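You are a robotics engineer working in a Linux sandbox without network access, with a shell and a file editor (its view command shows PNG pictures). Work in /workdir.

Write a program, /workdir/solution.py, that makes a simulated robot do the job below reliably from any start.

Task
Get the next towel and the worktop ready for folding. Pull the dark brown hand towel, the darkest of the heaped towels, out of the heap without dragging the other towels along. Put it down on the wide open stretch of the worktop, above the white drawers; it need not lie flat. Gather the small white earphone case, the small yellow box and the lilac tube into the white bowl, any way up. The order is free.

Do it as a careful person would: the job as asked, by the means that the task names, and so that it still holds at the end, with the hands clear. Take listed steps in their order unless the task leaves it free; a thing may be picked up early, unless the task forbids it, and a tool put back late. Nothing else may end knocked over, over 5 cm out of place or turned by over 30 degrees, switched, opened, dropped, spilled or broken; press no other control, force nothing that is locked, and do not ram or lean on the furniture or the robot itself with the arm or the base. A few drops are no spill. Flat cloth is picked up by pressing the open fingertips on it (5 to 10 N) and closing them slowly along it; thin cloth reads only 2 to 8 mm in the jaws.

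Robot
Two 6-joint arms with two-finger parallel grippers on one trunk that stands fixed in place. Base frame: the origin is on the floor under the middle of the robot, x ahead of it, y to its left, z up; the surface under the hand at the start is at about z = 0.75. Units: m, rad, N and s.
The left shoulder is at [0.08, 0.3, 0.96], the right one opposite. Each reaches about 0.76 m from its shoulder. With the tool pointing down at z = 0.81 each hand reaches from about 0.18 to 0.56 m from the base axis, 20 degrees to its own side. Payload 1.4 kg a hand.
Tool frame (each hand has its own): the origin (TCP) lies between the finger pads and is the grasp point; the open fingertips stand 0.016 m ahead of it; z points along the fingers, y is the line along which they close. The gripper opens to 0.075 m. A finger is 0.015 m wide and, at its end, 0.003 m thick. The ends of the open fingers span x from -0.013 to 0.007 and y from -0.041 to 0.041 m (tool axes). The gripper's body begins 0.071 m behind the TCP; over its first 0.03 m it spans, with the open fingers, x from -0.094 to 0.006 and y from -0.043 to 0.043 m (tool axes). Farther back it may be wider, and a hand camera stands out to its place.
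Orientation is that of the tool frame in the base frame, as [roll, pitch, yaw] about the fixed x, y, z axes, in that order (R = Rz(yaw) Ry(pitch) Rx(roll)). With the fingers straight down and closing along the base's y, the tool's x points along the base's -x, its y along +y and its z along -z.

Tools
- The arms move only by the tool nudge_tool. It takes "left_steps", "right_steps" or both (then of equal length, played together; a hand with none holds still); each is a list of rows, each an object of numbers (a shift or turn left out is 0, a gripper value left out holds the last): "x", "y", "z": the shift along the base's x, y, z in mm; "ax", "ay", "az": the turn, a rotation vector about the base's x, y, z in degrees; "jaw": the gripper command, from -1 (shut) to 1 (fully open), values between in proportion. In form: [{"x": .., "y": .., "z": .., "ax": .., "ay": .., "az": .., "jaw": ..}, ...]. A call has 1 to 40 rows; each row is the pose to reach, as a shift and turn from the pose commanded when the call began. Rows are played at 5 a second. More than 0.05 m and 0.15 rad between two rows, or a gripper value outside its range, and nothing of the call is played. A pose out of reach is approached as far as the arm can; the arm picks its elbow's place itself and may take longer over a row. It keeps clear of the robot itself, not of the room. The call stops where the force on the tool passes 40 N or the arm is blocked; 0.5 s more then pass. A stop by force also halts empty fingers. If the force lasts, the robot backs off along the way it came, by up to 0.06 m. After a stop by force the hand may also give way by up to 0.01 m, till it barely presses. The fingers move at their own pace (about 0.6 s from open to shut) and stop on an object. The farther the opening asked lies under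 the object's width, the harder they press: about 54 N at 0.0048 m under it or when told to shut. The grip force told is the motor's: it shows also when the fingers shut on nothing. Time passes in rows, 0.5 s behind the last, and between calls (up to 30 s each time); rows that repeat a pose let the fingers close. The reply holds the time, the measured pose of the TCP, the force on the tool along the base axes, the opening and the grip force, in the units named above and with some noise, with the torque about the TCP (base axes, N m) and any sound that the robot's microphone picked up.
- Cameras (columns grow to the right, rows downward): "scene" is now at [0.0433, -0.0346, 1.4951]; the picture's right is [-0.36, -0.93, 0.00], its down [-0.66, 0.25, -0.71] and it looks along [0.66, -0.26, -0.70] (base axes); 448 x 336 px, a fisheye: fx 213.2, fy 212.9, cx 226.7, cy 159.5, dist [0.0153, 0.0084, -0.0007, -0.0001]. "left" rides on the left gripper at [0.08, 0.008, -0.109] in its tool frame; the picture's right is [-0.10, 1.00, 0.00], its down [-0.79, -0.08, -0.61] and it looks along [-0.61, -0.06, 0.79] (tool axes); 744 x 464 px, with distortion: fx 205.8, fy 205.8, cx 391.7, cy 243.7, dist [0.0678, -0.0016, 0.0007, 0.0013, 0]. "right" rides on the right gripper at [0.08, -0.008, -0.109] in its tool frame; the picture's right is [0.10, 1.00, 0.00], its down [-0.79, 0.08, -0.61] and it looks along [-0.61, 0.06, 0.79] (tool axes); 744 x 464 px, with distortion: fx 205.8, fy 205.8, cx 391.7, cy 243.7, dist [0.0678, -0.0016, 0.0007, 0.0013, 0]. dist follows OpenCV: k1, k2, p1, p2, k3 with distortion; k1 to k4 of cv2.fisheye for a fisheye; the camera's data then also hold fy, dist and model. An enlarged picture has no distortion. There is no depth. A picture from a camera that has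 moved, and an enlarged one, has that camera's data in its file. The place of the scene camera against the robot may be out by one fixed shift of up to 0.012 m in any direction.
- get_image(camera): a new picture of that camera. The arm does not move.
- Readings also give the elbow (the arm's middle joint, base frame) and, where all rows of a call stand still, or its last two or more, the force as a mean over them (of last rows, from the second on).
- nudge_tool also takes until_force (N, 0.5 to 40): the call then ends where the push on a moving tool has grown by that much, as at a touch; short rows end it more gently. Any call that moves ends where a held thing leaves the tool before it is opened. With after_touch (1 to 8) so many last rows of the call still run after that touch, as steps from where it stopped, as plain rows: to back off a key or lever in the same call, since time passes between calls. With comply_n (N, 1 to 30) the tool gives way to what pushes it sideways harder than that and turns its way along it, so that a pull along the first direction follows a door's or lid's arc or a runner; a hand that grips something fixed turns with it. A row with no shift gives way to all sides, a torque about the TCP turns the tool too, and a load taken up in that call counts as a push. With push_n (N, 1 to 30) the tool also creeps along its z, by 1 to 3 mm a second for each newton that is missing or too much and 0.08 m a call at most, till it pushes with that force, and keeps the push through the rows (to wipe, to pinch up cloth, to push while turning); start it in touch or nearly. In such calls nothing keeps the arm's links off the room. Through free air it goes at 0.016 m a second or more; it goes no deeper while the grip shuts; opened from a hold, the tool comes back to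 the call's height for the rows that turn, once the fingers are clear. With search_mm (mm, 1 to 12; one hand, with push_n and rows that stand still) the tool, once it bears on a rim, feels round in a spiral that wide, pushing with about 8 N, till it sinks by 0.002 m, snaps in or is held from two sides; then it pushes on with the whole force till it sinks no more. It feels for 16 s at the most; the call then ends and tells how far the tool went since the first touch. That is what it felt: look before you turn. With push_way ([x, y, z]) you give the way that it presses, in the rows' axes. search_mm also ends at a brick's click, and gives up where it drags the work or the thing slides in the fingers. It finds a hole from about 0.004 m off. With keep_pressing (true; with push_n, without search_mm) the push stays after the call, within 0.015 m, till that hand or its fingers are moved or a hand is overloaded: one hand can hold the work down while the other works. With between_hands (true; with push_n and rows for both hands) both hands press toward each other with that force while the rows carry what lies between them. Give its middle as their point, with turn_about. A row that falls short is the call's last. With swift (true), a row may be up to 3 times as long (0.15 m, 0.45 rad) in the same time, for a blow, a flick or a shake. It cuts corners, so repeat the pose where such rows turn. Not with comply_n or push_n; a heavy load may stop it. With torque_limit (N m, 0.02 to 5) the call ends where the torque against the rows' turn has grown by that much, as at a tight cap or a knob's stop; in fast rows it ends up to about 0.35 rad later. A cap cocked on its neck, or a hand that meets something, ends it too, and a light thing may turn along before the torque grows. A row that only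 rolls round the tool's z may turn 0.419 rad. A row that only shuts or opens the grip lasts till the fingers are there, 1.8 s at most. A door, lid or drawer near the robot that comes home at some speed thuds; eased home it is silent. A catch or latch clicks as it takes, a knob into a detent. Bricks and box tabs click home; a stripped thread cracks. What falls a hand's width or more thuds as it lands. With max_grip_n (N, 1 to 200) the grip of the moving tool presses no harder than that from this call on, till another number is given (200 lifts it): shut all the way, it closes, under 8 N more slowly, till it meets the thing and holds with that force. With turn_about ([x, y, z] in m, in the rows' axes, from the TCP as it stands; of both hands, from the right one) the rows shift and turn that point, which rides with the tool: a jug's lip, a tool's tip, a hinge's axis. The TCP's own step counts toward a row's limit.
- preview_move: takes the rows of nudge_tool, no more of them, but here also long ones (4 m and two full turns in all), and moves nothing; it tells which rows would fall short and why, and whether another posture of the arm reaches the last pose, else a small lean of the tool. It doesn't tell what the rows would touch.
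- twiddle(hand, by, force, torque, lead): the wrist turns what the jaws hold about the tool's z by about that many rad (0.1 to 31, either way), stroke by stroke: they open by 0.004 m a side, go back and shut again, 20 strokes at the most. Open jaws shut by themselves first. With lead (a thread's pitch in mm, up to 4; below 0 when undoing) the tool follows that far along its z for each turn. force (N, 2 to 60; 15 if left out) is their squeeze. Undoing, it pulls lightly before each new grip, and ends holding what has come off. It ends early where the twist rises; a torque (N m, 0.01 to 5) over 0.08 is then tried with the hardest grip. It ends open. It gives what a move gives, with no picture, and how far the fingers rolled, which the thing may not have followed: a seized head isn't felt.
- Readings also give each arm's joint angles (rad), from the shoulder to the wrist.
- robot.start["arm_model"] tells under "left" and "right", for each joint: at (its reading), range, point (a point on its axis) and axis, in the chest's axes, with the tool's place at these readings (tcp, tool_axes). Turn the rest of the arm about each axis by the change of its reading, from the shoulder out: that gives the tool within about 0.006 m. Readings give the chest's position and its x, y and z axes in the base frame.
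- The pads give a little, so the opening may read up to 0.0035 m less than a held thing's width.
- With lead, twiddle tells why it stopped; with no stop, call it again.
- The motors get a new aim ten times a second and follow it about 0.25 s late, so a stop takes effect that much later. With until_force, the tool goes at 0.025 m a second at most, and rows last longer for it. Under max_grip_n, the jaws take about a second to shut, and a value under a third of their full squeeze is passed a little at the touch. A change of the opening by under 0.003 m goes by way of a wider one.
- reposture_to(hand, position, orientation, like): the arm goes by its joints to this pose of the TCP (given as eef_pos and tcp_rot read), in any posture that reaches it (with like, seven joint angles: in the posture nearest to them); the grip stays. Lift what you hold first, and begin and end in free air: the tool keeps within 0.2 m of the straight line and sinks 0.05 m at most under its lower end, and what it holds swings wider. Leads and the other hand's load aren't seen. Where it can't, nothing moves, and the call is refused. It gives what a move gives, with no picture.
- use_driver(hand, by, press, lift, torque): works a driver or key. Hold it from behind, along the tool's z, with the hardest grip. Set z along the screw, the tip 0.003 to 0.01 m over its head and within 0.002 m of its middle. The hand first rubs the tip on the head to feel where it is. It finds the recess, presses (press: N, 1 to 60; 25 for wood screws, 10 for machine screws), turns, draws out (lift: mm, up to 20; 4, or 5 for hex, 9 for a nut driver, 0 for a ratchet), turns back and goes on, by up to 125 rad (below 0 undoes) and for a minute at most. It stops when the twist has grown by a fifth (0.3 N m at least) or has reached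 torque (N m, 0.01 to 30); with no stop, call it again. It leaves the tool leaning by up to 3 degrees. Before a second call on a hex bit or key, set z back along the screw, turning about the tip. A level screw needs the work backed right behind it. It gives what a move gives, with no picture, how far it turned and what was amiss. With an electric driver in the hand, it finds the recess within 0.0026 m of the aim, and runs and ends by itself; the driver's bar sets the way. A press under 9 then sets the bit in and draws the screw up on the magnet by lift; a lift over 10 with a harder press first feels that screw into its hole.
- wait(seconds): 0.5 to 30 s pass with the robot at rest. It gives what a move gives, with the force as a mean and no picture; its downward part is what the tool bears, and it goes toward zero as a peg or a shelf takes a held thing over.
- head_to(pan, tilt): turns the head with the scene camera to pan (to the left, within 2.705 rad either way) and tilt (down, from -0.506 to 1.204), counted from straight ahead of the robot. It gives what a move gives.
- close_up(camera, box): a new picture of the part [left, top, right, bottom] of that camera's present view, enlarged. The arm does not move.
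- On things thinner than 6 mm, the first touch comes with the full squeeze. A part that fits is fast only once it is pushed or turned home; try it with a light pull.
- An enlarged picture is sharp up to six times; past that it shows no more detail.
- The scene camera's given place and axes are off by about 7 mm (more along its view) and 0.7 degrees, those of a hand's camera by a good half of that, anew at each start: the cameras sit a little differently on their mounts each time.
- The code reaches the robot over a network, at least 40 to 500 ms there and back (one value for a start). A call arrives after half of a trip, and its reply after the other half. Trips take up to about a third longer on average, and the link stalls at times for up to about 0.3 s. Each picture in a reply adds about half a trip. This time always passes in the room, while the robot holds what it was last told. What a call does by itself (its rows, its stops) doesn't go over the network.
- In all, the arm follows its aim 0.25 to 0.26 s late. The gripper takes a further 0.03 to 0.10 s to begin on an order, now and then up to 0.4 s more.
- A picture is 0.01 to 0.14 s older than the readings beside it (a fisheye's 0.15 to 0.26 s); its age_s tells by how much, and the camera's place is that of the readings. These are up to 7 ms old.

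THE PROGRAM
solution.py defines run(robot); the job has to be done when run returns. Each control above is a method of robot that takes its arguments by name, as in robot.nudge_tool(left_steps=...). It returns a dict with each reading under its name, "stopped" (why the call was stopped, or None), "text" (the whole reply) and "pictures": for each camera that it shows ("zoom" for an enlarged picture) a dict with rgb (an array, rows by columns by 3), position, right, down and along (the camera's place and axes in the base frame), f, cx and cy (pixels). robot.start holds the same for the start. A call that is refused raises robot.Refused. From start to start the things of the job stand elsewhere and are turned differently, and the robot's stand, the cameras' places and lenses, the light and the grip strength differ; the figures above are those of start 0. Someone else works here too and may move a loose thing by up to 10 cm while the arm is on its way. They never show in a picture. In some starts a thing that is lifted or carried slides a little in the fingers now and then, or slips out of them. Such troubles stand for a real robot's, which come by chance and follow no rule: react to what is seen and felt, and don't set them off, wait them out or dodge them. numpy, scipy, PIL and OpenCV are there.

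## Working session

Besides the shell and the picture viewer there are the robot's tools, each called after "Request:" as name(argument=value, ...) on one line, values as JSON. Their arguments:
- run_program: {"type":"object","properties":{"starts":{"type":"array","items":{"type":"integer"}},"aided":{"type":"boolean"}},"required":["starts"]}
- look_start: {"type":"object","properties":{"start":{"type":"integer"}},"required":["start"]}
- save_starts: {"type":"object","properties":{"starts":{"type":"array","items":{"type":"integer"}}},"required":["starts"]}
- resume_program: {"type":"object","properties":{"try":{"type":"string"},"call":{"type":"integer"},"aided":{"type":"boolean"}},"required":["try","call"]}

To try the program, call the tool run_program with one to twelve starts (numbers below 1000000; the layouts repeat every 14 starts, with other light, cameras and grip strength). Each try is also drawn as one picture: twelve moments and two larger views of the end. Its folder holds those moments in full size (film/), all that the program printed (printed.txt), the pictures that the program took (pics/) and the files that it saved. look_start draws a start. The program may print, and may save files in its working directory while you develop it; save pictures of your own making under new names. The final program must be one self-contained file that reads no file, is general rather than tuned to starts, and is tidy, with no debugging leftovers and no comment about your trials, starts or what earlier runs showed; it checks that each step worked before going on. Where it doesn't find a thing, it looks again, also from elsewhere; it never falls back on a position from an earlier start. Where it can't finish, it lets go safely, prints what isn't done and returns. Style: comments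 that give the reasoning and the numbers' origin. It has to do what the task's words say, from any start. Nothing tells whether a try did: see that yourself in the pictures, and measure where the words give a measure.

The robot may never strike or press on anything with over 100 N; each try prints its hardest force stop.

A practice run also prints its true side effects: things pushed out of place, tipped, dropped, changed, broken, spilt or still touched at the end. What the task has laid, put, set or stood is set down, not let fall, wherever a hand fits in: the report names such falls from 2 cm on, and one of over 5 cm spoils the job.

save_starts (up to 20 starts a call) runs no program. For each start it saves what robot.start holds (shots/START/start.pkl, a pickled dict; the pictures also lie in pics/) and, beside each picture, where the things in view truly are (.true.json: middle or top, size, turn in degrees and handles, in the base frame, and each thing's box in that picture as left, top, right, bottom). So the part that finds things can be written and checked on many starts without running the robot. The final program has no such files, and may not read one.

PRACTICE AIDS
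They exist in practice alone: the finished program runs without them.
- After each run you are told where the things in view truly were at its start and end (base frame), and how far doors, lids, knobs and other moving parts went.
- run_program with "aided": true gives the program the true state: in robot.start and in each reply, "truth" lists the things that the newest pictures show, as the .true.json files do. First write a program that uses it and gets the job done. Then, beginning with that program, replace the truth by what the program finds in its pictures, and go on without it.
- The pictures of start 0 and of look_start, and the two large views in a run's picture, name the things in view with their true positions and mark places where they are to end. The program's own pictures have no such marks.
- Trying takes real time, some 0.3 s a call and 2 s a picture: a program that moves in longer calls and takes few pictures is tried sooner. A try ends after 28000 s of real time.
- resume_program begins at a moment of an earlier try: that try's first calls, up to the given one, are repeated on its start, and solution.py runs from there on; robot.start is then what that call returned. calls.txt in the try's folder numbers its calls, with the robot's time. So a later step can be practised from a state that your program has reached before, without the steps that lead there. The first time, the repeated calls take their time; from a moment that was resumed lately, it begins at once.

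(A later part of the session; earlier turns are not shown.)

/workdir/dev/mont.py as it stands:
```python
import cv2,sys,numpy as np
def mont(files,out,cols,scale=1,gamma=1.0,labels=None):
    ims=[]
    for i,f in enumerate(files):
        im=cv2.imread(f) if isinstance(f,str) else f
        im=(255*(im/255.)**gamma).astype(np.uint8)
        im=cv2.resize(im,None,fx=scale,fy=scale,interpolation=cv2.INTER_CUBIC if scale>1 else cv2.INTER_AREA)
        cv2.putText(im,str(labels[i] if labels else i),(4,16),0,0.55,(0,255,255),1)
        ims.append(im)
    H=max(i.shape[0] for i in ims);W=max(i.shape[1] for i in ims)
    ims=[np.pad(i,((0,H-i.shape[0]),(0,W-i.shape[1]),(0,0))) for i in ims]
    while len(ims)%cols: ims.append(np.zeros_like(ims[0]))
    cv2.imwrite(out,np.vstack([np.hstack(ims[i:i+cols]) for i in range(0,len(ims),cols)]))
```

Request:
run_program(starts=[14,15,16,17,18,19,20,21,22,23,24,26], aided=true)

```text
start 14: the program crashed; ended at 36 s after 33 calls; force stops 0; side effects: none; picture: runs/006_start14/film.png
truly, at the start (base frame, m): dark brown hand towel middle [0.38, -0.735, 0.763], its own corners [[0.344, -0.887, 0.753], [0.214, -0.615, 0.754], [0.214, -0.685, 0.754], [0.312, -0.89, 0.759]], 27% lying open; folding top top [0.644, -0.276, 0.75], turned -135.0 degrees; white earphone case middle [0.285, -0.19, 0.763], turned -94.0 degrees; white bowl middle [0.643, -0.007, 0.781], turned -120.0 degrees; yellow plaster box middle [0.438, -0.081, 0.763], turned 50.0 degrees; lilac hand cream tube middle [0.531, -0.249, 0.758], turned 174.0 degrees; top white drawer unit drawer middle [0.424, -0.24, 0.639], slid to 0.0 (shut 0.0, open 0.475); slate grey hand towel middle [0.242, -0.699, 0.816], its own corners [[0.383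, -0.777, 0.837], [0.122, -0.541, 0.735], [0.052, -0.669, 0.819], [0.264, -0.922, 0.753]], 26% lying open
truly, at the end (base frame, m): dark brown hand towel middle [0.38, -0.735, 0.763], its own corners [[0.344, -0.887, 0.753], [0.214, -0.615, 0.754], [0.214, -0.685, 0.754], [0.312, -0.89, 0.759]], 27% lying open; folding top top [0.644, -0.276, 0.75], turned -135.0 degrees; white earphone case middle [0.65, -0.021, 0.77], turned -145.0 degrees; white bowl middle [0.644, -0.007, 0.781], turned -120.0 degrees; yellow plaster box middle [0.438, -0.081, 0.763], turned 50.0 degrees; lilac hand cream tube middle [0.531, -0.249, 0.758], turned 174.0 degrees; trolley castor middle [0.947, 0.09, 0.778], turned to 0.0 degrees (shut 0.0, open 360.0); trolley wheel middle [0.944, 0.093, 0.765], turned to 0.0 degrees (shut 0.0, open 360.0); top white drawer unit drawer middle [0.424, -0.24, 0.639], slid to 0.0 (shut 0.0, open 0.475)
truly, parts that move: top white drawer unit drawer slides from 0 (shut) to 475 (open) mm: 0 at the start, 0 to 0 on the way, 0 at the end; clear box lid turns from 0 (shut) to 100 (open) degrees: -0 at the start, -0 to -0 on the way, -0 at the end; pale blue case lid turns from 0 (shut) to 100 (open) degrees: -0 at the start, -0 to -0 on the way, -0 at the end; second white drawer unit drawer slides from 0 (shut) to 475 (open) mm: -0 at the start, -0 to -0 on the way, -0 at the end; third white drawer unit drawer slides from 0 (shut) to 475 (open) mm: 0 at the start, 0 to 0 on the way, 0 at the end; trolley castor turns from 0 (shut) to 360 (open) degrees: 0 at the start, 0 to 0 on the way, 0 at the end; trolley wheel turns from 0 (shut) to 360 (open) degrees: 0 at the start, 0 to 0 on the way, 0 at the end
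Traceback (most recent call last):
  File "solution.py", line 122, in run
    travel(b,h,c+[0,0,.12],R,jaw=.6); t2=thing(shot('high '+name,h),name)
    ~~~~~~^^^^^^^^^^^^^^^^^^^^^^^^^^
  File "solution.py", line 88, in travel
    P=[fk(h,q0+(q1-q0)*k/n) for k in range(n+1)]
                ~~^~~
TypeError: unsupported operand type(s) for -: 'float' and 'NoneType'

start 15: the program crashed; ended at 53 s after 53 calls; force stops 0; side effects: none; picture: runs/006_start15/film.png
truly, at the start (base frame, m): dark brown hand towel middle [0.38, -0.735, 0.763], its own corners [[0.344, -0.887, 0.753], [0.214, -0.615, 0.754], [0.214, -0.685, 0.754], [0.312, -0.89, 0.759]], 27% lying open; folding top top [0.644, -0.276, 0.75], turned -135.0 degrees; white earphone case middle [0.38, -0.197, 0.763], turned 174.0 degrees; white bowl middle [0.556, 0.002, 0.781], turned -138.0 degrees; yellow plaster box middle [0.444, -0.16, 0.763], turned 71.0 degrees; lilac hand cream tube middle [0.329, -0.117, 0.758], turned 102.0 degrees; top white drawer unit drawer middle [0.424, -0.24, 0.639], slid to 0.0 (shut 0.0, open 0.475)
truly, at the end (base frame, m): dark brown hand towel middle [0.38, -0.735, 0.763], its own corners [[0.344, -0.887, 0.753], [0.214, -0.615, 0.754], [0.214, -0.685, 0.754], [0.312, -0.89, 0.759]], 27% lying open; folding top top [0.644, -0.276, 0.75], turned -135.0 degrees; white earphone case middle [0.553, -0.004, 0.77], turned -39.0 degrees; white bowl middle [0.556, 0.002, 0.781], turned -138.0 degrees; yellow plaster box middle [0.543, 0.022, 0.797], turned 50.0 degrees; lilac hand cream tube middle [0.329, -0.117, 0.758], turned 102.0 degrees; top white drawer unit drawer middle [0.424, -0.24, 0.639], slid to 0.0 (shut 0.0, open 0.475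); trolley castor middle [0.947, 0.09, 0.778], turned to 0.0 degrees (shut 0.0, open 360.0); trolley wheel middle [0.944, 0.093, 0.765], turned to 0.0 degrees (shut 0.0, open 360.0)
truly, parts that move: top white drawer unit drawer slides from 0 (shut) to 475 (open) mm: 0 at the start, 0 to 0 on the way, 0 at the end; clear box lid turns from 0 (shut) to 100 (open) degrees: -0 at the start, -0 to -0 on the way, -0 at the end; pale blue case lid turns from 0 (shut) to 100 (open) degrees: -0 at the start, -0 to -0 on the way, -0 at the end; second white drawer unit drawer slides from 0 (shut) to 475 (open) mm: -0 at the start, -0 to -0 on the way, -0 at the end; third white drawer unit drawer slides from 0 (shut) to 475 (open) mm: 0 at the start, 0 to 0 on the way, 0 at the end; trolley castor turns from 0 (shut) to 360 (open) degrees: 0 at the start, 0 to 0 on the way, 0 at the end; trolley wheel turns from 0 (shut) to 360 (open) degrees: 0 at the start, 0 to 0 on the way, 0 at the end
Traceback (most recent call last):
  File "solution.py", line 122, in run
    travel(b,h,c+[0,0,.12],R,jaw=.6); t2=thing(shot('high '+name,h),name)
    ~~~~~~^^^^^^^^^^^^^^^^^^^^^^^^^^
  File "solution.py", line 88, in travel
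    P=[fk(h,q0+(q1-q0)*k/n) for k in range(n+1)]
                ~~^~~
TypeError: unsupported operand type(s) for -: 'float' and 'NoneType'

start 16: the program crashed; ended at 37 s after 38 calls; force stops 0; side effects: none; picture: runs/006_start16/film.png
truly, at the start (base frame, m): dark brown hand towel middle [0.274, -0.77, 0.763], its own corners [[0.238, -0.922, 0.753], [0.107, -0.651, 0.754], [0.108, -0.721, 0.754], [0.205, -0.925, 0.759]], 27% lying open; folding top top [0.537, -0.311, 0.75], turned -135.0 degrees; white earphone case middle [0.234, -0.282, 0.763], turned -80.0 degrees; white bowl middle [0.485, 0.066, 0.781], turned 85.0 degrees; yellow plaster box middle [0.353, -0.076, 0.763], turned 140.0 degrees; lilac hand cream tube middle [0.457, -0.179, 0.758], turned 129.0 degrees; top white drawer unit drawer middle [0.318, -0.275, 0.639], slid to 0.0 (shut 0.0, open 0.475); slate grey hand towel middle [0.136, -0.734, 0.816], its own corners [[0.277, -0.812, 0.837], [0.016, -0.576, 0.735], [-0.055, -0.704, 0.819], [0.158, -0.957, 0.753]], 26% lying open
truly, at the end (base frame, m): dark brown hand towel middle [0.274, -0.77, 0.763], its own corners [[0.238, -0.922, 0.753], [0.107, -0.651, 0.754], [0.108, -0.721, 0.754], [0.205, -0.925, 0.759]], 27% lying open; folding top top [0.537, -0.311, 0.75], turned -135.0 degrees; white earphone case middle [0.323, -0.299, 0.763], turned -75.0 degrees; white bowl middle [0.485, 0.066, 0.781], turned 85.0 degrees; yellow plaster box middle [0.479, 0.076, 0.77], turned 128.0 degrees; lilac hand cream tube middle [0.457, -0.179, 0.758], turned 129.0 degrees; trolley castor middle [0.841, 0.054, 0.778], turned to 0.0 degrees (shut 0.0, open 360.0); trolley wheel middle [0.838, 0.057, 0.765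], turned to 0.0 degrees (shut 0.0, open 360.0); top white drawer unit drawer middle [0.318, -0.275, 0.639], slid to 0.0 (shut 0.0, open 0.475)
truly, parts that move: top white drawer unit drawer slides from 0 (shut) to 475 (open) mm: 0 at the start, 0 to 0 on the way, 0 at the end; clear box lid turns from 0 (shut) to 100 (open) degrees: -0 at the start, -0 to -0 on the way, -0 at the end; second white drawer unit drawer slides from 0 (shut) to 475 (open) mm: -0 at the start, -0 to -0 on the way, -0 at the end; third white drawer unit drawer slides from 0 (shut) to 475 (open) mm: 0 at the start, 0 to 0 on the way, 0 at the end; trolley castor turns from 0 (shut) to 360 (open) degrees: 0 at the start, 0 to 0 on the way, 0 at the end; trolley wheel turns from 0 (shut) to 360 (open) degrees: 0 at the start, 0 to 0 on the way, 0 at the end; right white cupboard door turns from 0 (shut) to 108 (open) degrees: 0 at the start, 0 to 0 on the way, 0 at the end
Traceback (most recent call last):
  File "solution.py", line 122, in run
    travel(b,h,c+[0,0,.12],R,jaw=.6); t2=thing(shot('high '+name,h),name)
    ~~~~~~^^^^^^^^^^^^^^^^^^^^^^^^^^
  File "solution.py", line 88, in travel
    P=[fk(h,q0+(q1-q0)*k/n) for k in range(n+1)]
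                ~~^~~
TypeError: unsupported operand type(s) for -: 'float' and 'NoneType'

start 17: the program crashed; ended at 71 s after 57 calls; force stops 0; side effects: none; picture: runs/006_start17/film.png
truly, at the start (base frame, m): dark brown hand towel middle [0.309, -0.735, 0.763], its own corners [[0.274, -0.887, 0.753], [0.143, -0.615, 0.754], [0.143, -0.685, 0.754], [0.241, -0.89, 0.759]], 27% lying open; folding top top [0.573, -0.276, 0.75], turned -135.0 degrees; white earphone case middle [0.366, -0.054, 0.763], turned 166.0 degrees; white bowl middle [0.508, 0.107, 0.781], turned 43.0 degrees; yellow plaster box middle [0.327, -0.173, 0.763], turned 77.0 degrees; lilac hand cream tube middle [0.487, -0.203, 0.758], turned 178.0 degrees; top white drawer unit drawer middle [0.353, -0.24, 0.639], slid to 0.0 (shut 0.0, open 0.475)
truly, at the end (base frame, m): dark brown hand towel middle [0.309, -0.735, 0.763], its own corners [[0.274, -0.887, 0.753], [0.143, -0.615, 0.754], [0.143, -0.685, 0.754], [0.241, -0.89, 0.759]], 27% lying open; folding top top [0.573, -0.276, 0.75], turned -135.0 degrees; white earphone case middle [0.337, -0.101, 0.763], turned 169.0 degrees; white bowl middle [0.508, 0.107, 0.781], turned 43.0 degrees; yellow plaster box middle [0.503, 0.122, 0.774], turned -148.0 degrees; lilac hand cream tube middle [0.52, 0.086, 0.788], turned 70.0 degrees; trolley castor middle [0.877, 0.089, 0.778], turned to 0.0 degrees (shut 0.0, open 360.0); trolley wheel middle [0.873, 0.093, 0.765], turned to 0.0 degrees (shut 0.0, open 360.0); top white drawer unit drawer middle [0.353, -0.24, 0.639], slid to 0.0 (shut 0.0, open 0.475)
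truly, parts that move: top white drawer unit drawer slides from 0 (shut) to 475 (open) mm: 0 at the start, 0 to 0 on the way, 0 at the end; clear box lid turns from 0 (shut) to 100 (open) degrees: -0 at the start, -0 to -0 on the way, -0 at the end; second white drawer unit drawer slides from 0 (shut) to 475 (open) mm: -0 at the start, -0 to -0 on the way, -0 at the end; third white drawer unit drawer slides from 0 (shut) to 475 (open) mm: 0 at the start, 0 to 0 on the way, 0 at the end; trolley castor turns from 0 (shut) to 360 (open) degrees: 0 at the start, 0 to 0 on the way, 0 at the end; trolley wheel turns from 0 (shut) to 360 (open) degrees: 0 at the start, 0 to 0 on the way, 0 at the end; right white cupboard door turns from 0 (shut) to 108 (open) degrees: 0 at the start, 0 to 0 on the way, 0 at the end
Traceback (most recent call last):
  File "solution.py", line 145, in run
    park(b,'right'); shot('end','scene',[117,50,337,270])
    ~~~~^^^^^^^^^^^
  File "solution.py", line 100, in park
    travel(b,h,AXIS[h]+[.32*np.cos(a),.32*np.sin(a),.06],tool(a,.1),1)
    ~~~~~~^^^^^^^^^^^^^^^^^^^^^^^^^^^^^^^^^^^^^^^^^^^^^^^^^^^^^^^^^^^^
  File "solution.py", line 88, in travel
    P=[fk(h,q0+(q1-q0)*k/n) for k in range(n+1)]
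                ~~^~~
TypeError: unsupported operand type(s) for -: 'float' and 'NoneType'

start 18: the program ran to its end; ended at 85 s after 74 calls; force stops 0; side effects: none; picture: runs/006_start18/film.png
truly, at the start (base frame, m): dark brown hand towel middle [0.738, -0.401, 0.763], its own corners [[0.821, -0.534, 0.753], [0.536, -0.434, 0.754], [0.586, -0.484, 0.754], [0.799, -0.559, 0.759]], 27% lying open; folding top top [0.6, 0.11, 0.75], turned -90.0 degrees; white earphone case middle [0.369, 0.077, 0.763], turned -94.0 degrees; white bowl middle [0.34, 0.253, 0.781], turned -16.0 degrees; yellow plaster box middle [0.293, 0.108, 0.763], turned 79.0 degrees; lilac hand cream tube middle [0.466, 0.031, 0.758], turned 61.0 degrees
truly, at the end (base frame, m): dark brown hand towel middle [0.738, -0.401, 0.763], its own corners [[0.821, -0.534, 0.753], [0.536, -0.434, 0.754], [0.586, -0.484, 0.754], [0.799, -0.559, 0.759]], 27% lying open; folding top top [0.6, 0.11, 0.75], turned -90.0 degrees; white earphone case middle [0.369, 0.077, 0.763], turned -94.0 degrees; white bowl middle [0.34, 0.253, 0.781], turned -16.0 degrees; yellow plaster box middle [0.293, 0.108, 0.763], turned 79.0 degrees; lilac hand cream tube middle [0.466, 0.031, 0.758], turned 61.0 degrees; clear box lid middle [0.303, -0.738, 0.833], turned to -0.0 degrees (shut 0.0, open 100.0); black brush case middle [0.308, -0.66, 0.788], turned -90.0 degrees; trolley castor middle [0.557, 0.583, 0.778], turned to 0.0 degrees (shut 0.0, open 360.0); lilac face cloth middle [-0.109, -0.801, 0.753], its own corners [[-0.273, -0.651, 0.753], [-0.259, -0.953, 0.753], [0.045, -0.945, 0.753], [0.031, -0.643, 0.753]], 100% lying open; trolley wheel middle [0.552, 0.583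, 0.765], turned to 0.0 degrees (shut 0.0, open 360.0); grey make-up box middle [0.308, -0.724, 0.786], turned -90.0 degrees; clear storage box middle [0.305, -0.738, 0.79], turned -90.0 degrees; sponge middle [0.1, -0.9, 0.766]; face towel carton middle [0.311, -0.802, 0.789], turned -90.0 degrees; trolley castor middle [0.557, 0.767, 0.778], turned to 0.0 degrees (shut 0.0, open 360.0)
truly, parts that move: clear box lid turns from 0 (shut) to 100 (open) degrees: -0 at the start, -0 to -0 on the way, -0 at the end; trolley castor turns from 0 (shut) to 360 (open) degrees: 0 at the start, 0 to 0 on the way, 0 at the end; trolley wheel turns from 0 (shut) to 360 (open) degrees: 0 at the start, 0 to 0 on the way, 0 at the end; trolley castor turns from 0 (shut) to 360 (open) degrees: 0 at the start, 0 to 0 on the way, 0 at the end; trolley wheel turns from 0 (shut) to 360 (open) degrees: 0 at the start, 0 to 0 on the way, 0 at the end; trolley wheel turns from 0 (shut) to 360 (open) degrees: 0 at the start, 0 to 0 on the way, 0 at the end

start 19: the program ran to its end; ended at 71 s after 59 calls; force stops 0; side effects: none; picture: runs/006_start19/film.png
truly, at the start (base frame, m): dark brown hand towel middle [0.274, -0.77, 0.763], its own corners [[0.238, -0.922, 0.753], [0.108, -0.651, 0.754], [0.108, -0.721, 0.754], [0.205, -0.925, 0.759]], 27% lying open; folding top top [0.537, -0.311, 0.75], turned -135.0 degrees; white earphone case middle [0.248, -0.134, 0.763], turned 66.0 degrees; white bowl middle [0.494, 0.084, 0.781], turned -142.0 degrees; yellow plaster box middle [0.334, -0.095, 0.763], turned 169.0 degrees; lilac hand cream tube middle [0.408, -0.261, 0.758], turned -147.0 degrees; top white drawer unit drawer middle [0.318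, -0.275, 0.639], slid to 0.0 (shut 0.0, open 0.475)
truly, at the end (base frame, m): dark brown hand towel middle [0.274, -0.77, 0.763], its own corners [[0.238, -0.922, 0.753], [0.108, -0.651, 0.754], [0.108, -0.721, 0.754], [0.205, -0.925, 0.759]], 27% lying open; folding top top [0.537, -0.311, 0.75], turned -135.0 degrees; white earphone case middle [0.276, -0.074, 0.763], turned 66.0 degrees; white bowl middle [0.496, 0.081, 0.781], turned -143.0 degrees; yellow plaster box middle [0.502, 0.086, 0.77], turned 138.0 degrees; lilac hand cream tube middle [0.509, 0.057, 0.788], turned 31.0 degrees; slate grey hand towel middle [0.136, -0.734, 0.816], its own corners [[0.277, -0.812, 0.837], [0.016, -0.576, 0.735], [-0.055, -0.704, 0.819], [0.158, -0.957, 0.753]], 26% lying open; dark mauve bath towel middle [0.106, -0.804, 0.792], its own corners [[0.322, -0.845, 0.778], [-0.107, -0.792, 0.753], [-0.092, -0.698, 0.808], [0.329, -0.74, 0.849]], 11% lying open; mauve grey bath towel middle [0.081, -0.887, 0.827], its own corners [[0.337, -0.876, 0.808], [-0.129, -0.742, 0.81], [-0.151, -0.824, 0.808], [0.326, -0.841, 0.881]], 13% lying open; black brush case middle [-0.213, -0.649, 0.788], turned -135.0 degrees; clear box lid middle [-0.272, -0.701, 0.833], turned to -0.0 degrees (shut 0.0, open 100.0); grey make-up box middle [-0.259, -0.694, 0.786], turned -135.0 degrees; clear storage box middle [-0.271, -0.702, 0.79], turned -135.0 degrees
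truly, parts that move: top white drawer unit drawer slides from 0 (shut) to 475 (open) mm: 0 at the start, 0 to 0 on the way, 0 at the end; clear box lid turns from 0 (shut) to 100 (open) degrees: -0 at the start, -0 to -0 on the way, -0 at the end; second white drawer unit drawer slides from 0 (shut) to 475 (open) mm: -0 at the start, -0 to -0 on the way, -0 at the end; third white drawer unit drawer slides from 0 (shut) to 475 (open) mm: 0 at the start, 0 to 0 on the way, 0 at the end; trolley wheel turns from 0 (shut) to 360 (open) degrees: 0 at the start, 0 to 0 on the way, 0 at the end; trolley castor turns from 0 (shut) to 360 (open) degrees: 0 at the start, 0 to 0 on the way, 0 at the end; right white cupboard door turns from 0 (shut) to 108 (open) degrees: 0 at the start, 0 to 0 on the way, 0 at the end

start 20: the program crashed; ended at 35 s after 33 calls; force stops 0; side effects: none; picture: runs/006_start20/film.png
truly, at the start (base frame, m): dark brown hand towel middle [0.274, -0.77, 0.763], its own corners [[0.238, -0.922, 0.753], [0.107, -0.651, 0.754], [0.108, -0.721, 0.754], [0.205, -0.925, 0.759]], 27% lying open; folding top top [0.537, -0.311, 0.75], turned -135.0 degrees; white earphone case middle [0.268, -0.255, 0.763], turned 116.0 degrees; white bowl middle [0.473, 0.094, 0.781], turned 142.0 degrees; yellow plaster box middle [0.351, -0.108, 0.763], turned 174.0 degrees; lilac hand cream tube middle [0.373, -0.229, 0.758], turned 76.0 degrees; top white drawer unit drawer middle [0.318, -0.275, 0.639], slid to 0.0 (shut 0.0, open 0.475)
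truly, at the end (base frame, m): dark brown hand towel middle [0.274, -0.77, 0.763], its own corners [[0.238, -0.922, 0.753], [0.107, -0.651, 0.754], [0.108, -0.721, 0.754], [0.205, -0.925, 0.759]], 27% lying open; folding top top [0.537, -0.311, 0.75], turned -135.0 degrees; white earphone case middle [0.472, 0.109, 0.77], turned -180.0 degrees; white bowl middle [0.473, 0.094, 0.781], turned 142.0 degrees; yellow plaster box middle [0.351, -0.108, 0.763], turned 174.0 degrees; lilac hand cream tube middle [0.373, -0.229, 0.758], turned 76.0 degrees; trolley castor middle [0.841, 0.054, 0.778], turned to 0.0 degrees (shut 0.0, open 360.0); trolley wheel middle [0.838, 0.057, 0.765], turned to 0.0 degrees (shut 0.0, open 360.0)
truly, parts that move: top white drawer unit drawer slides from 0 (shut) to 475 (open) mm: 0 at the start, 0 to 0 on the way, 0 at the end; clear box lid turns from 0 (shut) to 100 (open) degrees: -0 at the start, -0 to -0 on the way, -0 at the end; second white drawer unit drawer slides from 0 (shut) to 475 (open) mm: -0 at the start, -0 to -0 on the way, -0 at the end; third white drawer unit drawer slides from 0 (shut) to 475 (open) mm: 0 at the start, 0 to 0 on the way, 0 at the end; trolley castor turns from 0 (shut) to 360 (open) degrees: 0 at the start, 0 to 0 on the way, 0 at the end; trolley wheel turns from 0 (shut) to 360 (open) degrees: 0 at the start, 0 to 0 on the way, 0 at the end
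Traceback (most recent call last):
  File "solution.py", line 122, in run
    travel(b,h,c+[0,0,.12],R,jaw=.6); t2=thing(shot('high '+name,h),name)
    ~~~~~~^^^^^^^^^^^^^^^^^^^^^^^^^^
  File "solution.py", line 88, in travel
    P=[fk(h,q0+(q1-q0)*k/n) for k in range(n+1)]
                ~~^~~
TypeError: unsupported operand type(s) for -: 'float' and 'NoneType'

start 21: the program crashed; ended at 35 s after 33 calls; force stops 0; side effects: none; picture: runs/006_start21/film.png
truly, at the start (base frame, m): dark brown hand towel middle [0.345, -0.77, 0.763], its own corners [[0.309, -0.922, 0.753], [0.178, -0.651, 0.754], [0.178, -0.721, 0.754], [0.276, -0.925, 0.759]], 27% lying open; folding top top [0.608, -0.311, 0.75], turned -135.0 degrees; white earphone case middle [0.344, -0.177, 0.763], turned -49.0 degrees; white bowl middle [0.53, 0.065, 0.781], turned -146.0 degrees; yellow plaster box middle [0.388, -0.05, 0.763], turned 98.0 degrees; lilac hand cream tube middle [0.47, -0.182, 0.758], turned -49.0 degrees; top white drawer unit drawer middle [0.388, -0.275, 0.639], slid to 0.0 (shut 0.0, open 0.475)
truly, at the end (base frame, m): dark brown hand towel middle [0.345, -0.77, 0.763], its own corners [[0.309, -0.922, 0.753], [0.178, -0.651, 0.754], [0.178, -0.721, 0.754], [0.276, -0.925, 0.759]], 27% lying open; folding top top [0.608, -0.311, 0.75], turned -135.0 degrees; white earphone case middle [0.53, 0.054, 0.77], turned 125.0 degrees; white bowl middle [0.53, 0.065, 0.781], turned -146.0 degrees; yellow plaster box middle [0.388, -0.05, 0.763], turned 98.0 degrees; lilac hand cream tube middle [0.47, -0.182, 0.758], turned -49.0 degrees; trolley wheel middle [0.909, 0.057, 0.765], turned to 0.0 degrees (shut 0.0, open 360.0); trolley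 castor middle [0.912, 0.054, 0.778], turned to 0.0 degrees (shut 0.0, open 360.0); top white drawer unit drawer middle [0.388, -0.275, 0.639], slid to 0.0 (shut 0.0, open 0.475)
truly, parts that move: top white drawer unit drawer slides from 0 (shut) to 475 (open) mm: 0 at the start, 0 to 0 on the way, 0 at the end; clear box lid turns from 0 (shut) to 100 (open) degrees: -0 at the start, -0 to -0 on the way, -0 at the end; second white drawer unit drawer slides from 0 (shut) to 475 (open) mm: -0 at the start, -0 to -0 on the way, -0 at the end; third white drawer unit drawer slides from 0 (shut) to 475 (open) mm: 0 at the start, 0 to 0 on the way, 0 at the end; trolley wheel turns from 0 (shut) to 360 (open) degrees: 0 at the start, 0 to 0 on the way, 0 at the end; trolley castor turns from 0 (shut) to 360 (open) degrees: 0 at the start, 0 to 0 on the way, 0 at the end; right white cupboard door turns from 0 (shut) to 108 (open) degrees: 0 at the start, 0 to 0 on the way, 0 at the end
Traceback (most recent call last):
  File "solution.py", line 122, in run
    travel(b,h,c+[0,0,.12],R,jaw=.6); t2=thing(shot('high '+name,h),name)
    ~~~~~~^^^^^^^^^^^^^^^^^^^^^^^^^^
  File "solution.py", line 88, in travel
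    P=[fk(h,q0+(q1-q0)*k/n) for k in range(n+1)]
                ~~^~~
TypeError: unsupported operand type(s) for -: 'float' and 'NoneType'

start 22: the program crashed; ended at 33 s after 33 calls; force stops 0; side effects: none; picture: runs/006_start22/film.png
truly, at the start (base frame, m): dark brown hand towel middle [0.309, -0.735, 0.763], its own corners [[0.274, -0.887, 0.753], [0.143, -0.615, 0.754], [0.143, -0.685, 0.754], [0.241, -0.89, 0.759]], 27% lying open; folding top top [0.573, -0.276, 0.75], turned -135.0 degrees; white earphone case middle [0.3, -0.171, 0.763], turned 60.0 degrees; white bowl middle [0.481, 0.03, 0.781], turned 47.0 degrees; yellow plaster box middle [0.374, -0.064, 0.763], turned -139.0 degrees; lilac hand cream tube middle [0.391, -0.184, 0.758], turned -147.0 degrees; top white drawer unit drawer middle [0.353, -0.24, 0.639], slid to 0.0 (shut 0.0, open 0.475); slate grey hand towel middle [0.172, -0.699, 0.816], its own corners [[0.312, -0.777, 0.837], [0.051, -0.541, 0.735], [-0.019, -0.669, 0.819], [0.194, -0.922, 0.753]], 26% lying open
truly, at the end (base frame, m): dark brown hand towel middle [0.309, -0.735, 0.763], its own corners [[0.274, -0.887, 0.753], [0.143, -0.615, 0.754], [0.143, -0.685, 0.754], [0.241, -0.89, 0.759]], 27% lying open; folding top top [0.573, -0.276, 0.75], turned -135.0 degrees; white earphone case middle [0.491, 0.036, 0.77], turned -65.0 degrees; white bowl middle [0.481, 0.03, 0.781], turned 47.0 degrees; yellow plaster box middle [0.374, -0.064, 0.763], turned -139.0 degrees; lilac hand cream tube middle [0.391, -0.184, 0.758], turned -147.0 degrees; top white drawer unit drawer middle [0.353, -0.24, 0.639], slid to 0.0 (shut 0.0, open 0.475); trolley castor middle [0.877, 0.089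, 0.778], turned to 0.0 degrees (shut 0.0, open 360.0); trolley wheel middle [0.873, 0.093, 0.765], turned to 0.0 degrees (shut 0.0, open 360.0)
truly, parts that move: top white drawer unit drawer slides from 0 (shut) to 475 (open) mm: 0 at the start, 0 to 0 on the way, 0 at the end; clear box lid turns from 0 (shut) to 100 (open) degrees: -0 at the start, -0 to -0 on the way, -0 at the end; second white drawer unit drawer slides from 0 (shut) to 475 (open) mm: -0 at the start, -0 to -0 on the way, -0 at the end; third white drawer unit drawer slides from 0 (shut) to 475 (open) mm: 0 at the start, 0 to 0 on the way, 0 at the end; trolley castor turns from 0 (shut) to 360 (open) degrees: 0 at the start, 0 to 0 on the way, 0 at the end; trolley wheel turns from 0 (shut) to 360 (open) degrees: 0 at the start, 0 to 0 on the way, 0 at the end
Traceback (most recent call last):
  File "solution.py", line 122, in run
    travel(b,h,c+[0,0,.12],R,jaw=.6); t2=thing(shot('high '+name,h),name)
    ~~~~~~^^^^^^^^^^^^^^^^^^^^^^^^^^
  File "solution.py", line 88, in travel
    P=[fk(h,q0+(q1-q0)*k/n) for k in range(n+1)]
                ~~^~~
TypeError: unsupported operand type(s) for -: 'float' and 'NoneType'

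start 23: the program crashed; ended at 40 s after 33 calls; force stops 0; side effects: none; picture: runs/006_start23/film.png
truly, at the start (base frame, m): dark brown hand towel middle [0.309, -0.735, 0.763], its own corners [[0.274, -0.887, 0.753], [0.143, -0.615, 0.754], [0.143, -0.685, 0.754], [0.241, -0.89, 0.759]], 27% lying open; folding top top [0.573, -0.276, 0.75], turned -135.0 degrees; white earphone case middle [0.249, -0.222, 0.763], turned -42.0 degrees; white bowl middle [0.511, 0.037, 0.781], turned -175.0 degrees; yellow plaster box middle [0.361, -0.047, 0.763], turned -117.0 degrees; lilac hand cream tube middle [0.306, -0.156, 0.758], turned 167.0 degrees; top white drawer unit drawer middle [0.353, -0.24, 0.639], slid to 0.0 (shut 0.0, open 0.475)
truly, at the end (base frame, m): dark brown hand towel middle [0.309, -0.735, 0.763], its own corners [[0.274, -0.887, 0.753], [0.143, -0.615, 0.754], [0.143, -0.685, 0.754], [0.241, -0.89, 0.759]], 27% lying open; folding top top [0.573, -0.276, 0.75], turned -135.0 degrees; white earphone case middle [0.51, 0.053, 0.77], turned 2.0 degrees; white bowl middle [0.511, 0.037, 0.781], turned -175.0 degrees; yellow plaster box middle [0.361, -0.047, 0.763], turned -117.0 degrees; lilac hand cream tube middle [0.306, -0.156, 0.758], turned 167.0 degrees; trolley castor middle [0.877, 0.089, 0.778], turned to 0.0 degrees (shut 0.0, open 360.0); trolley wheel middle [0.873, 0.093, 0.765], turned to 0.0 degrees (shut 0.0, open 360.0); top white drawer unit drawer middle [0.353, -0.24, 0.639], slid to 0.0 (shut 0.0, open 0.475)
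truly, parts that move: top white drawer unit drawer slides from 0 (shut) to 475 (open) mm: 0 at the start, 0 to 0 on the way, 0 at the end; clear box lid turns from 0 (shut) to 100 (open) degrees: -0 at the start, -0 to -0 on the way, -0 at the end; second white drawer unit drawer slides from 0 (shut) to 475 (open) mm: -0 at the start, -0 to -0 on the way, -0 at the end; third white drawer unit drawer slides from 0 (shut) to 475 (open) mm: 0 at the start, 0 to 0 on the way, 0 at the end; trolley castor turns from 0 (shut) to 360 (open) degrees: 0 at the start, 0 to 0 on the way, 0 at the end; trolley wheel turns from 0 (shut) to 360 (open) degrees: 0 at the start, 0 to 0 on the way, 0 at the end
Traceback (most recent call last):
  File "solution.py", line 122, in run
    travel(b,h,c+[0,0,.12],R,jaw=.6); t2=thing(shot('high '+name,h),name)
    ~~~~~~^^^^^^^^^^^^^^^^^^^^^^^^^^
  File "solution.py", line 88, in travel
    P=[fk(h,q0+(q1-q0)*k/n) for k in range(n+1)]
                ~~^~~
TypeError: unsupported operand type(s) for -: 'float' and 'NoneType'

start 24: the program crashed; ended at 65 s after 53 calls; force stops 0; side effects: none; picture: runs/006_start24/film.png
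truly, at the start (base frame, m): dark brown hand towel middle [0.309, -0.806, 0.763], its own corners [[0.274, -0.958, 0.753], [0.143, -0.686, 0.754], [0.143, -0.756, 0.754], [0.241, -0.961, 0.759]], 27% lying open; folding top top [0.573, -0.346, 0.75], turned -135.0 degrees; white earphone case middle [0.267, -0.209, 0.763], turned -157.0 degrees; white bowl middle [0.547, -0.043, 0.781], turned 47.0 degrees; yellow plaster box middle [0.391, -0.151, 0.763], turned 38.0 degrees; lilac hand cream tube middle [0.457, -0.22, 0.758], turned 23.0 degrees; top white drawer unit drawer middle [0.353, -0.31, 0.639], slid to 0.0 (shut 0.0, open 0.475)
truly, at the end (base frame, m): dark brown hand towel middle [0.309, -0.806, 0.763], its own corners [[0.274, -0.958, 0.753], [0.143, -0.686, 0.754], [0.143, -0.756, 0.754], [0.241, -0.961, 0.759]], 27% lying open; folding top top [0.573, -0.346, 0.75], turned -135.0 degrees; white earphone case middle [0.552, -0.048, 0.77], turned -67.0 degrees; white bowl middle [0.547, -0.043, 0.781], turned 47.0 degrees; yellow plaster box middle [0.535, -0.014, 0.792], turned 22.0 degrees; lilac hand cream tube middle [0.457, -0.22, 0.758], turned 23.0 degrees; trolley castor middle [0.877, 0.019, 0.778], turned to 0.0 degrees (shut 0.0, open 360.0); trolley wheel middle [0.873, 0.022, 0.765], turned to 0.0 degrees (shut 0.0, open 360.0); top white drawer unit drawer middle [0.353, -0.31, 0.639], slid to 0.0 (shut 0.0, open 0.475)
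truly, parts that move: top white drawer unit drawer slides from 0 (shut) to 475 (open) mm: 0 at the start, 0 to 0 on the way, 0 at the end; clear box lid turns from 0 (shut) to 100 (open) degrees: -0 at the start, -0 to -0 on the way, -0 at the end; second white drawer unit drawer slides from 0 (shut) to 475 (open) mm: -0 at the start, -0 to -0 on the way, -0 at the end; third white drawer unit drawer slides from 0 (shut) to 475 (open) mm: 0 at the start, 0 to 0 on the way, 0 at the end; trolley castor turns from 0 (shut) to 360 (open) degrees: 0 at the start, 0 to 0 on the way, 0 at the end; trolley wheel turns from 0 (shut) to 360 (open) degrees: 0 at the start, 0 to 0 on the way, 0 at the end
Traceback (most recent call last):
  File "solution.py", line 122, in run
    travel(b,h,c+[0,0,.12],R,jaw=.6); t2=thing(shot('high '+name,h),name)
    ~~~~~~^^^^^^^^^^^^^^^^^^^^^^^^^^
  File "solution.py", line 88, in travel
    P=[fk(h,q0+(q1-q0)*k/n) for k in range(n+1)]
                ~~^~~
TypeError: unsupported operand type(s) for -: 'float' and 'NoneType'

start 26: the program crashed; ended at 45 s after 33 calls; force stops 0; side effects: none; picture: runs/006_start26/film.png
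truly, at the start (base frame, m): dark brown hand towel middle [0.309, -0.735, 0.763], its own corners [[0.274, -0.887, 0.753], [0.143, -0.615, 0.754], [0.143, -0.685, 0.754], [0.241, -0.89, 0.759]], 27% lying open; folding top top [0.573, -0.276, 0.75], turned -135.0 degrees; white earphone case middle [0.391, -0.107, 0.763], turned 41.0 degrees; white bowl middle [0.52, 0.151, 0.781], turned -58.0 degrees; yellow plaster box middle [0.336, -0.057, 0.763], turned 147.0 degrees; lilac hand cream tube middle [0.508, -0.115, 0.758], turned 22.0 degrees; top white drawer unit drawer middle [0.353, -0.24, 0.639], slid to 0.0 (shut 0.0, open 0.475)
truly, at the end (base frame, m): dark brown hand towel middle [0.309, -0.735, 0.763], its own corners [[0.274, -0.887, 0.753], [0.143, -0.615, 0.754], [0.143, -0.685, 0.754], [0.241, -0.89, 0.759]], 27% lying open; folding top top [0.573, -0.276, 0.75], turned -135.0 degrees; white earphone case middle [0.531, 0.144, 0.77], turned 44.0 degrees; white bowl middle [0.52, 0.151, 0.781], turned -58.0 degrees; yellow plaster box middle [0.336, -0.057, 0.763], turned 147.0 degrees; lilac hand cream tube middle [0.508, -0.115, 0.758], turned 22.0 degrees; trolley castor middle [0.877, 0.089, 0.778], turned to 0.0 degrees (shut 0.0, open 360.0); trolley wheel middle [0.873, 0.093, 0.765], turned to 0.0 degrees (shut 0.0, open 360.0)
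truly, parts that move: top white drawer unit drawer slides from 0 (shut) to 475 (open) mm: 0 at the start, 0 to 0 on the way, 0 at the end; clear box lid turns from 0 (shut) to 100 (open) degrees: -0 at the start, -0 to -0 on the way, -0 at the end; second white drawer unit drawer slides from 0 (shut) to 475 (open) mm: -0 at the start, -0 to -0 on the way, -0 at the end; third white drawer unit drawer slides from 0 (shut) to 475 (open) mm: 0 at the start, 0 to 0 on the way, 0 at the end; trolley castor turns from 0 (shut) to 360 (open) degrees: 0 at the start, 0 to 0 on the way, 0 at the end; trolley wheel turns from 0 (shut) to 360 (open) degrees: 0 at the start, 0 to 0 on the way, 0 at the end; right white cupboard door turns from 0 (shut) to 108 (open) degrees: 0 at the start, 0 to 0 on the way, 0 at the end
Traceback (most recent call last):
  File "solution.py", line 122, in run
    travel(b,h,c+[0,0,.12],R,jaw=.6); t2=thing(shot('high '+name,h),name)
    ~~~~~~^^^^^^^^^^^^^^^^^^^^^^^^^^
  File "solution.py", line 88, in travel
    P=[fk(h,q0+(q1-q0)*k/n) for k in range(n+1)]
                ~~^~~
TypeError: unsupported operand type(s) for -: 'float' and 'NoneType'
```

```bash
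cd /workdir; cut -c1-175 runs/006_start17/log.txt | tail -32; echo; cut -c1-175 runs/006_start18/log.txt | head -20;  grep -h -A0 MOVED runs/006*/log.txt; grep real runs/006*/log.txt
```

```text
go right t=17.9 cmd [ 0.366 -0.054  0.818] err mm [3.  2.  5.1] deg [ 0.7 -0.5  0.1] F [-1.8, -0.5, 2.2] w 0.06 g 0.1 stop None
MOVED [ 0.366 -0.054  0.763] [0.337, -0.101, 0.763]
yellow [ 0.327 -0.173  0.763] yaw -12.999999999999986 lean 0.0
travel right 20.2 [ 0.327 -0.173  0.883] err [ 2.1  2.6 -1. ] [ 0.1 -0.  -0.3] None
go right t=21.7 cmd [ 0.327 -0.173  0.818] err mm [1.1 2.4 5.1] deg [ 0.3 -0.7 -0.3] F [-0.6, -0.6, 2.1] w 0.06 g 0.1 stop None
go right t=25.4 cmd [ 0.327 -0.173  0.755] err mm [ 0.1  1.7 12.9] deg [ 0.4 -0.3 -0.3] F [0.7, 1.0, 1.5] w 0.06 g 0.0 stop stopped in row 11 (right hand): the force on the to
go right t=26.8 cmd [ 0.3271 -0.1713  0.7709] err mm [-1.5 -1.2 -0.7] deg [-0.2  0.2  0.2] F [1.0, -0.2, -1.4] w 0.06 g 0.1 stop None
closed 0.0274 16.4 [0.3261, -0.1723, 0.7707]
go right t=31.6 cmd [ 0.327 -0.173  0.883] err mm [-3.3 -1.  -4.6] deg [-0.6  1.3  0.3] F [0.7, -0.9, -3.7] w 0.0274 g 16.4 stop None
held [0.323, -0.177, 0.871] [ 0.3237 -0.174   0.8784]
bowl [0.508 0.107 0.781] side 1.3 lean 27.501974166279513
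travel right 36.3 [0.4912 0.1255 0.885 ] err [ 0.1 -2.6  1.4] [ 0.6 -0.4 -0.1] None
go right t=38.3 cmd [0.4912 0.1255 0.835 ] err mm [-0.1 -2.4 -1.3] deg [ 0.1 -0.4  0. ] F [9.7, 10.6, 0.9] w 0.0274 g 15.8 stop None
go right t=40.3 cmd [0.4912 0.1255 0.7707] err mm [-0.6 -4.  48.4] deg [ 0.1 -0.4 -0.1] F [-9.4, -9.2, -0.3] w 0.0274 g 15.7 stop stopped in row 5 (right hand): the force on t
down [0.4906 0.1215 0.8191] ([0.498, 0.123, 0.812], 27)
go right t=43.7 cmd [0.4912 0.1255 0.885 ] err mm [2.5 1.7 7.1] deg [ 0.5 -0.5  0.1] F [-8.1, -9.2, -1.3] w 0.0403 g 0.1 stop None
after ([0.505, 0.122, 0.774], 7) {'name': 'white bowl', 'centre': [0.508, 0.107, 0.781], 'size': [0.17, 0.166, 0.061], 'yaw': 43.0, 'tilt': 0, 'foot_top_z': [0.75, 0.811]}
lilac [ 0.487 -0.203  0.758] yaw 88.00000000000003 lean 0.0
travel right 46.8 [ 0.487 -0.203  0.878] err [ -1.6   0.4 -11.2] [-0.8  1.2 -0. ] None
go right t=48.3 cmd [ 0.487 -0.203  0.813] err mm [1.7 2.  1.7] deg [-0.2 -0.3 -0. ] F [-2.5, -1.6, 0.6] w 0.06 g 0.2 stop None
go right t=51.8 cmd [ 0.487 -0.203  0.755] err mm [0.4 1.5 9.5] deg [-0.4  0.  -0. ] F [3.0, 1.1, -1.1] w 0.06 g 0.2 stop stopped in row 10 (right hand): the force on the tool
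go right t=53.1 cmd [ 0.4874 -0.2015  0.7675] err mm [-0.8 -0.3 -2.8] deg [-0.2  0.2 -0. ] F [-2.7, 0.0, -0.3] w 0.06 g 0.0 stop None
closed 0.0205 16.3 [0.4855, -0.2011, 0.7643]
go right t=58.4 cmd [ 0.487 -0.203  0.878] err mm [-2.6  0.9 -8.4] deg [-0.1  0.7  0.1] F [7.8, 2.3, -1.5] w 0.0205 g 16.3 stop None
held [0.488, -0.202, 0.863] [ 0.4844 -0.2021  0.8696]
bowl [0.508 0.107 0.781] side -1.3 lean 27.501974166279513
travel right 64.0 [0.5248 0.0885 0.885 ] err [ 0.7 -4.3 -0.6] [-0.7  0.3 -0.3] None
go right t=65.9 cmd [0.5248 0.0885 0.835 ] err mm [ -2.5  -5.4 -12.9] deg [-1.5  1.3 -0.2] F [5.2, 2.5, -0.5] w 0.0205 g 16.0 stop None
go right t=67.0 cmd [0.5248 0.0885 0.7643] err mm [-1.4 -6.6 59.4] deg [-1.3  0.9 -0.4] F [9.0, 7.1, -0.4] w 0.0205 g 16.0 stop stopped in row 2 (right hand): the force on the
down [0.5234 0.0819 0.8237] ([0.523, 0.084, 0.809], 26)
go right t=70.7 cmd [0.5248 0.0885 0.885 ] err mm [0.1 1.3 5.4] deg [ 0.5 -0.6  0.4] F [-7.7, -5.0, -0.1] w 0.0327 g 0.1 stop None
after ([0.52, 0.086, 0.788], 27) {'name': 'white bowl', 'centre': [0.508, 0.107, 0.781], 'size': [0.17, 0.166, 0.061], 'yaw': 43.0, 'tilt': 0, 'foot_top_z': [0.75, 0.811]}

layout 4
travel right 4.2 [ 0.0347 -0.619   1.02  ] err [-0.4  1.4 -0.1] [ 0.1  0.1 -0. ] None
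travel left 6.5 [0.3241 0.4807 1.02  ] err [-2.1 -1.1  0. ] [0.2 0.3 0.2] None
earphone [0.369 0.077 0.763] yaw 86.0 lean 5.729577951308233
travel right 18.2 [0.369 0.077 0.883] err [ 0.9 -0.4  3.5] [ 0.3 -0.1 -0.5] None
go right t=19.4 cmd [0.369 0.077 0.818] err mm [ 0.3  0.8 -1.7] deg [ 0.   0.2 -0. ] F [3.8, 5.2, 0.7] w 0.06 g 0.1 stop None
go right t=21.0 cmd [0.369 0.077 0.755] err mm [-1.2  0.3 55.6] deg [-0.2  0.3 -0. ] F [-3.1, -3.1, -1.2] w 0.06 g 0.1 stop stopped in row 3 (right hand): the force on the too
go right t=22.1 cmd [0.3678 0.0773 0.8136] err mm [-0.1 -1.  -4.9] deg [-0.2  0.3 -0. ] F [4.1, 4.9, -0.2] w 0.06 g 0.1 stop None
closed 0.0 0.1 [0.3675, 0.0758, 0.8091]
go right t=26.9 cmd [0.369 0.077 0.883] err mm [ 0.2 -0.6 -2.4] deg [0.  0.1 0.2] F [-3.7, -6.2, -2.3] w 0.0 g 0.0 stop None
held [0.369, 0.077, 0.763] [0.3692 0.0764 0.8806]
bowl [0.34  0.253 0.781] side 1.3 lean 30.939720937064457
travel right 29.5 [0.34  0.253 0.885] err [ 3.  -1.9  6.1] [ 0.8  0.  -0.3] None
go right t=30.9 cmd [0.34  0.253 0.835] err mm [ 2.   0.9 11.7] deg [ 1.3 -0.2 -0.2] F [1.2, 1.6, 3.5] w 0.0 g 0.1 stop None
go right t=32.0 cmd [0.34   0.253  0.8091] err mm [ 2.1 -1.1 35.1] deg [ 0.7  0.  -0.2] F [-1.3, -3.2, 0.3] w 0.0 g 0.1 stop stopped in row 2 (right hand): the force on the to
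down [0.3421 0.2519 0.8442] ([0.369, 0.077, 0.763], 0)
go right t=35.1 cmd [0.34  0.253 0.885] err mm [ 1.4 -0.4  1.9] deg [-0.2  0.1  0.3] F [-2.4, -8.3, -1.1] w 0.0425 g 0.0 stop None
after ([0.369, 0.077, 0.763], 0) {'name': 'white bowl', 'centre': [0.34, 0.253, 0.781], 'size': [0.17, 0.166, 0.061], 'yaw': -16.0, 'tilt': 0, 'foot_top_z': [0.75, 0.811]}
yellow [0.293 0.108 0.763] yaw -11.000000000000016 lean 0.0
travel right 40.0 [0.293 0.108 0.883] err [-3.   1.7 -8.2] [-0.7  0.3  0.5] None
MOVED [ 0.234 -0.282  0.763] [0.296, -0.294, 0.763]
--
MOVED [ 0.366 -0.054  0.763] [0.337, -0.101, 0.763]
--
MOVED [ 0.248 -0.134  0.763] [0.276, -0.074, 0.763]
runs/006_start18/log.txt:real 235.51624846458435
runs/006_start19/log.txt:real 222.85004591941833
```

```bash
cd /workdir; ls runs/006_start17/pics/*.png | xargs -n1 basename | tr '\n' ' '; python3 -c "
import sys,glob;sys.path.insert(0,'dev')
from mont import mont
f=sorted(glob.glob('runs/006_start24/pics/*right.png'))[1:13]
mont(f,'view/a.png',3,0.7,0.8)
"
```

```text
000_left.png 000_right.png 000_scene.png 005_scene.png 006_zoom.png 008_scene.png 009_zoom.png 010_zoom.png 011_zoom.png 012_zoom.png 013_zoom.png 014_scene.png 017_right.png 019_right.png 020_scene.png 022_right.png 024_right.png 027_right.png 032_right.png 034_right.png 035_zoom.png 039_right.png 043_right.png 044_scene.png 046_right.png 048_right.png 051_right.png 056_right.png 059_right.png 060_zoom.png 063_right.png 067_right.png 
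```

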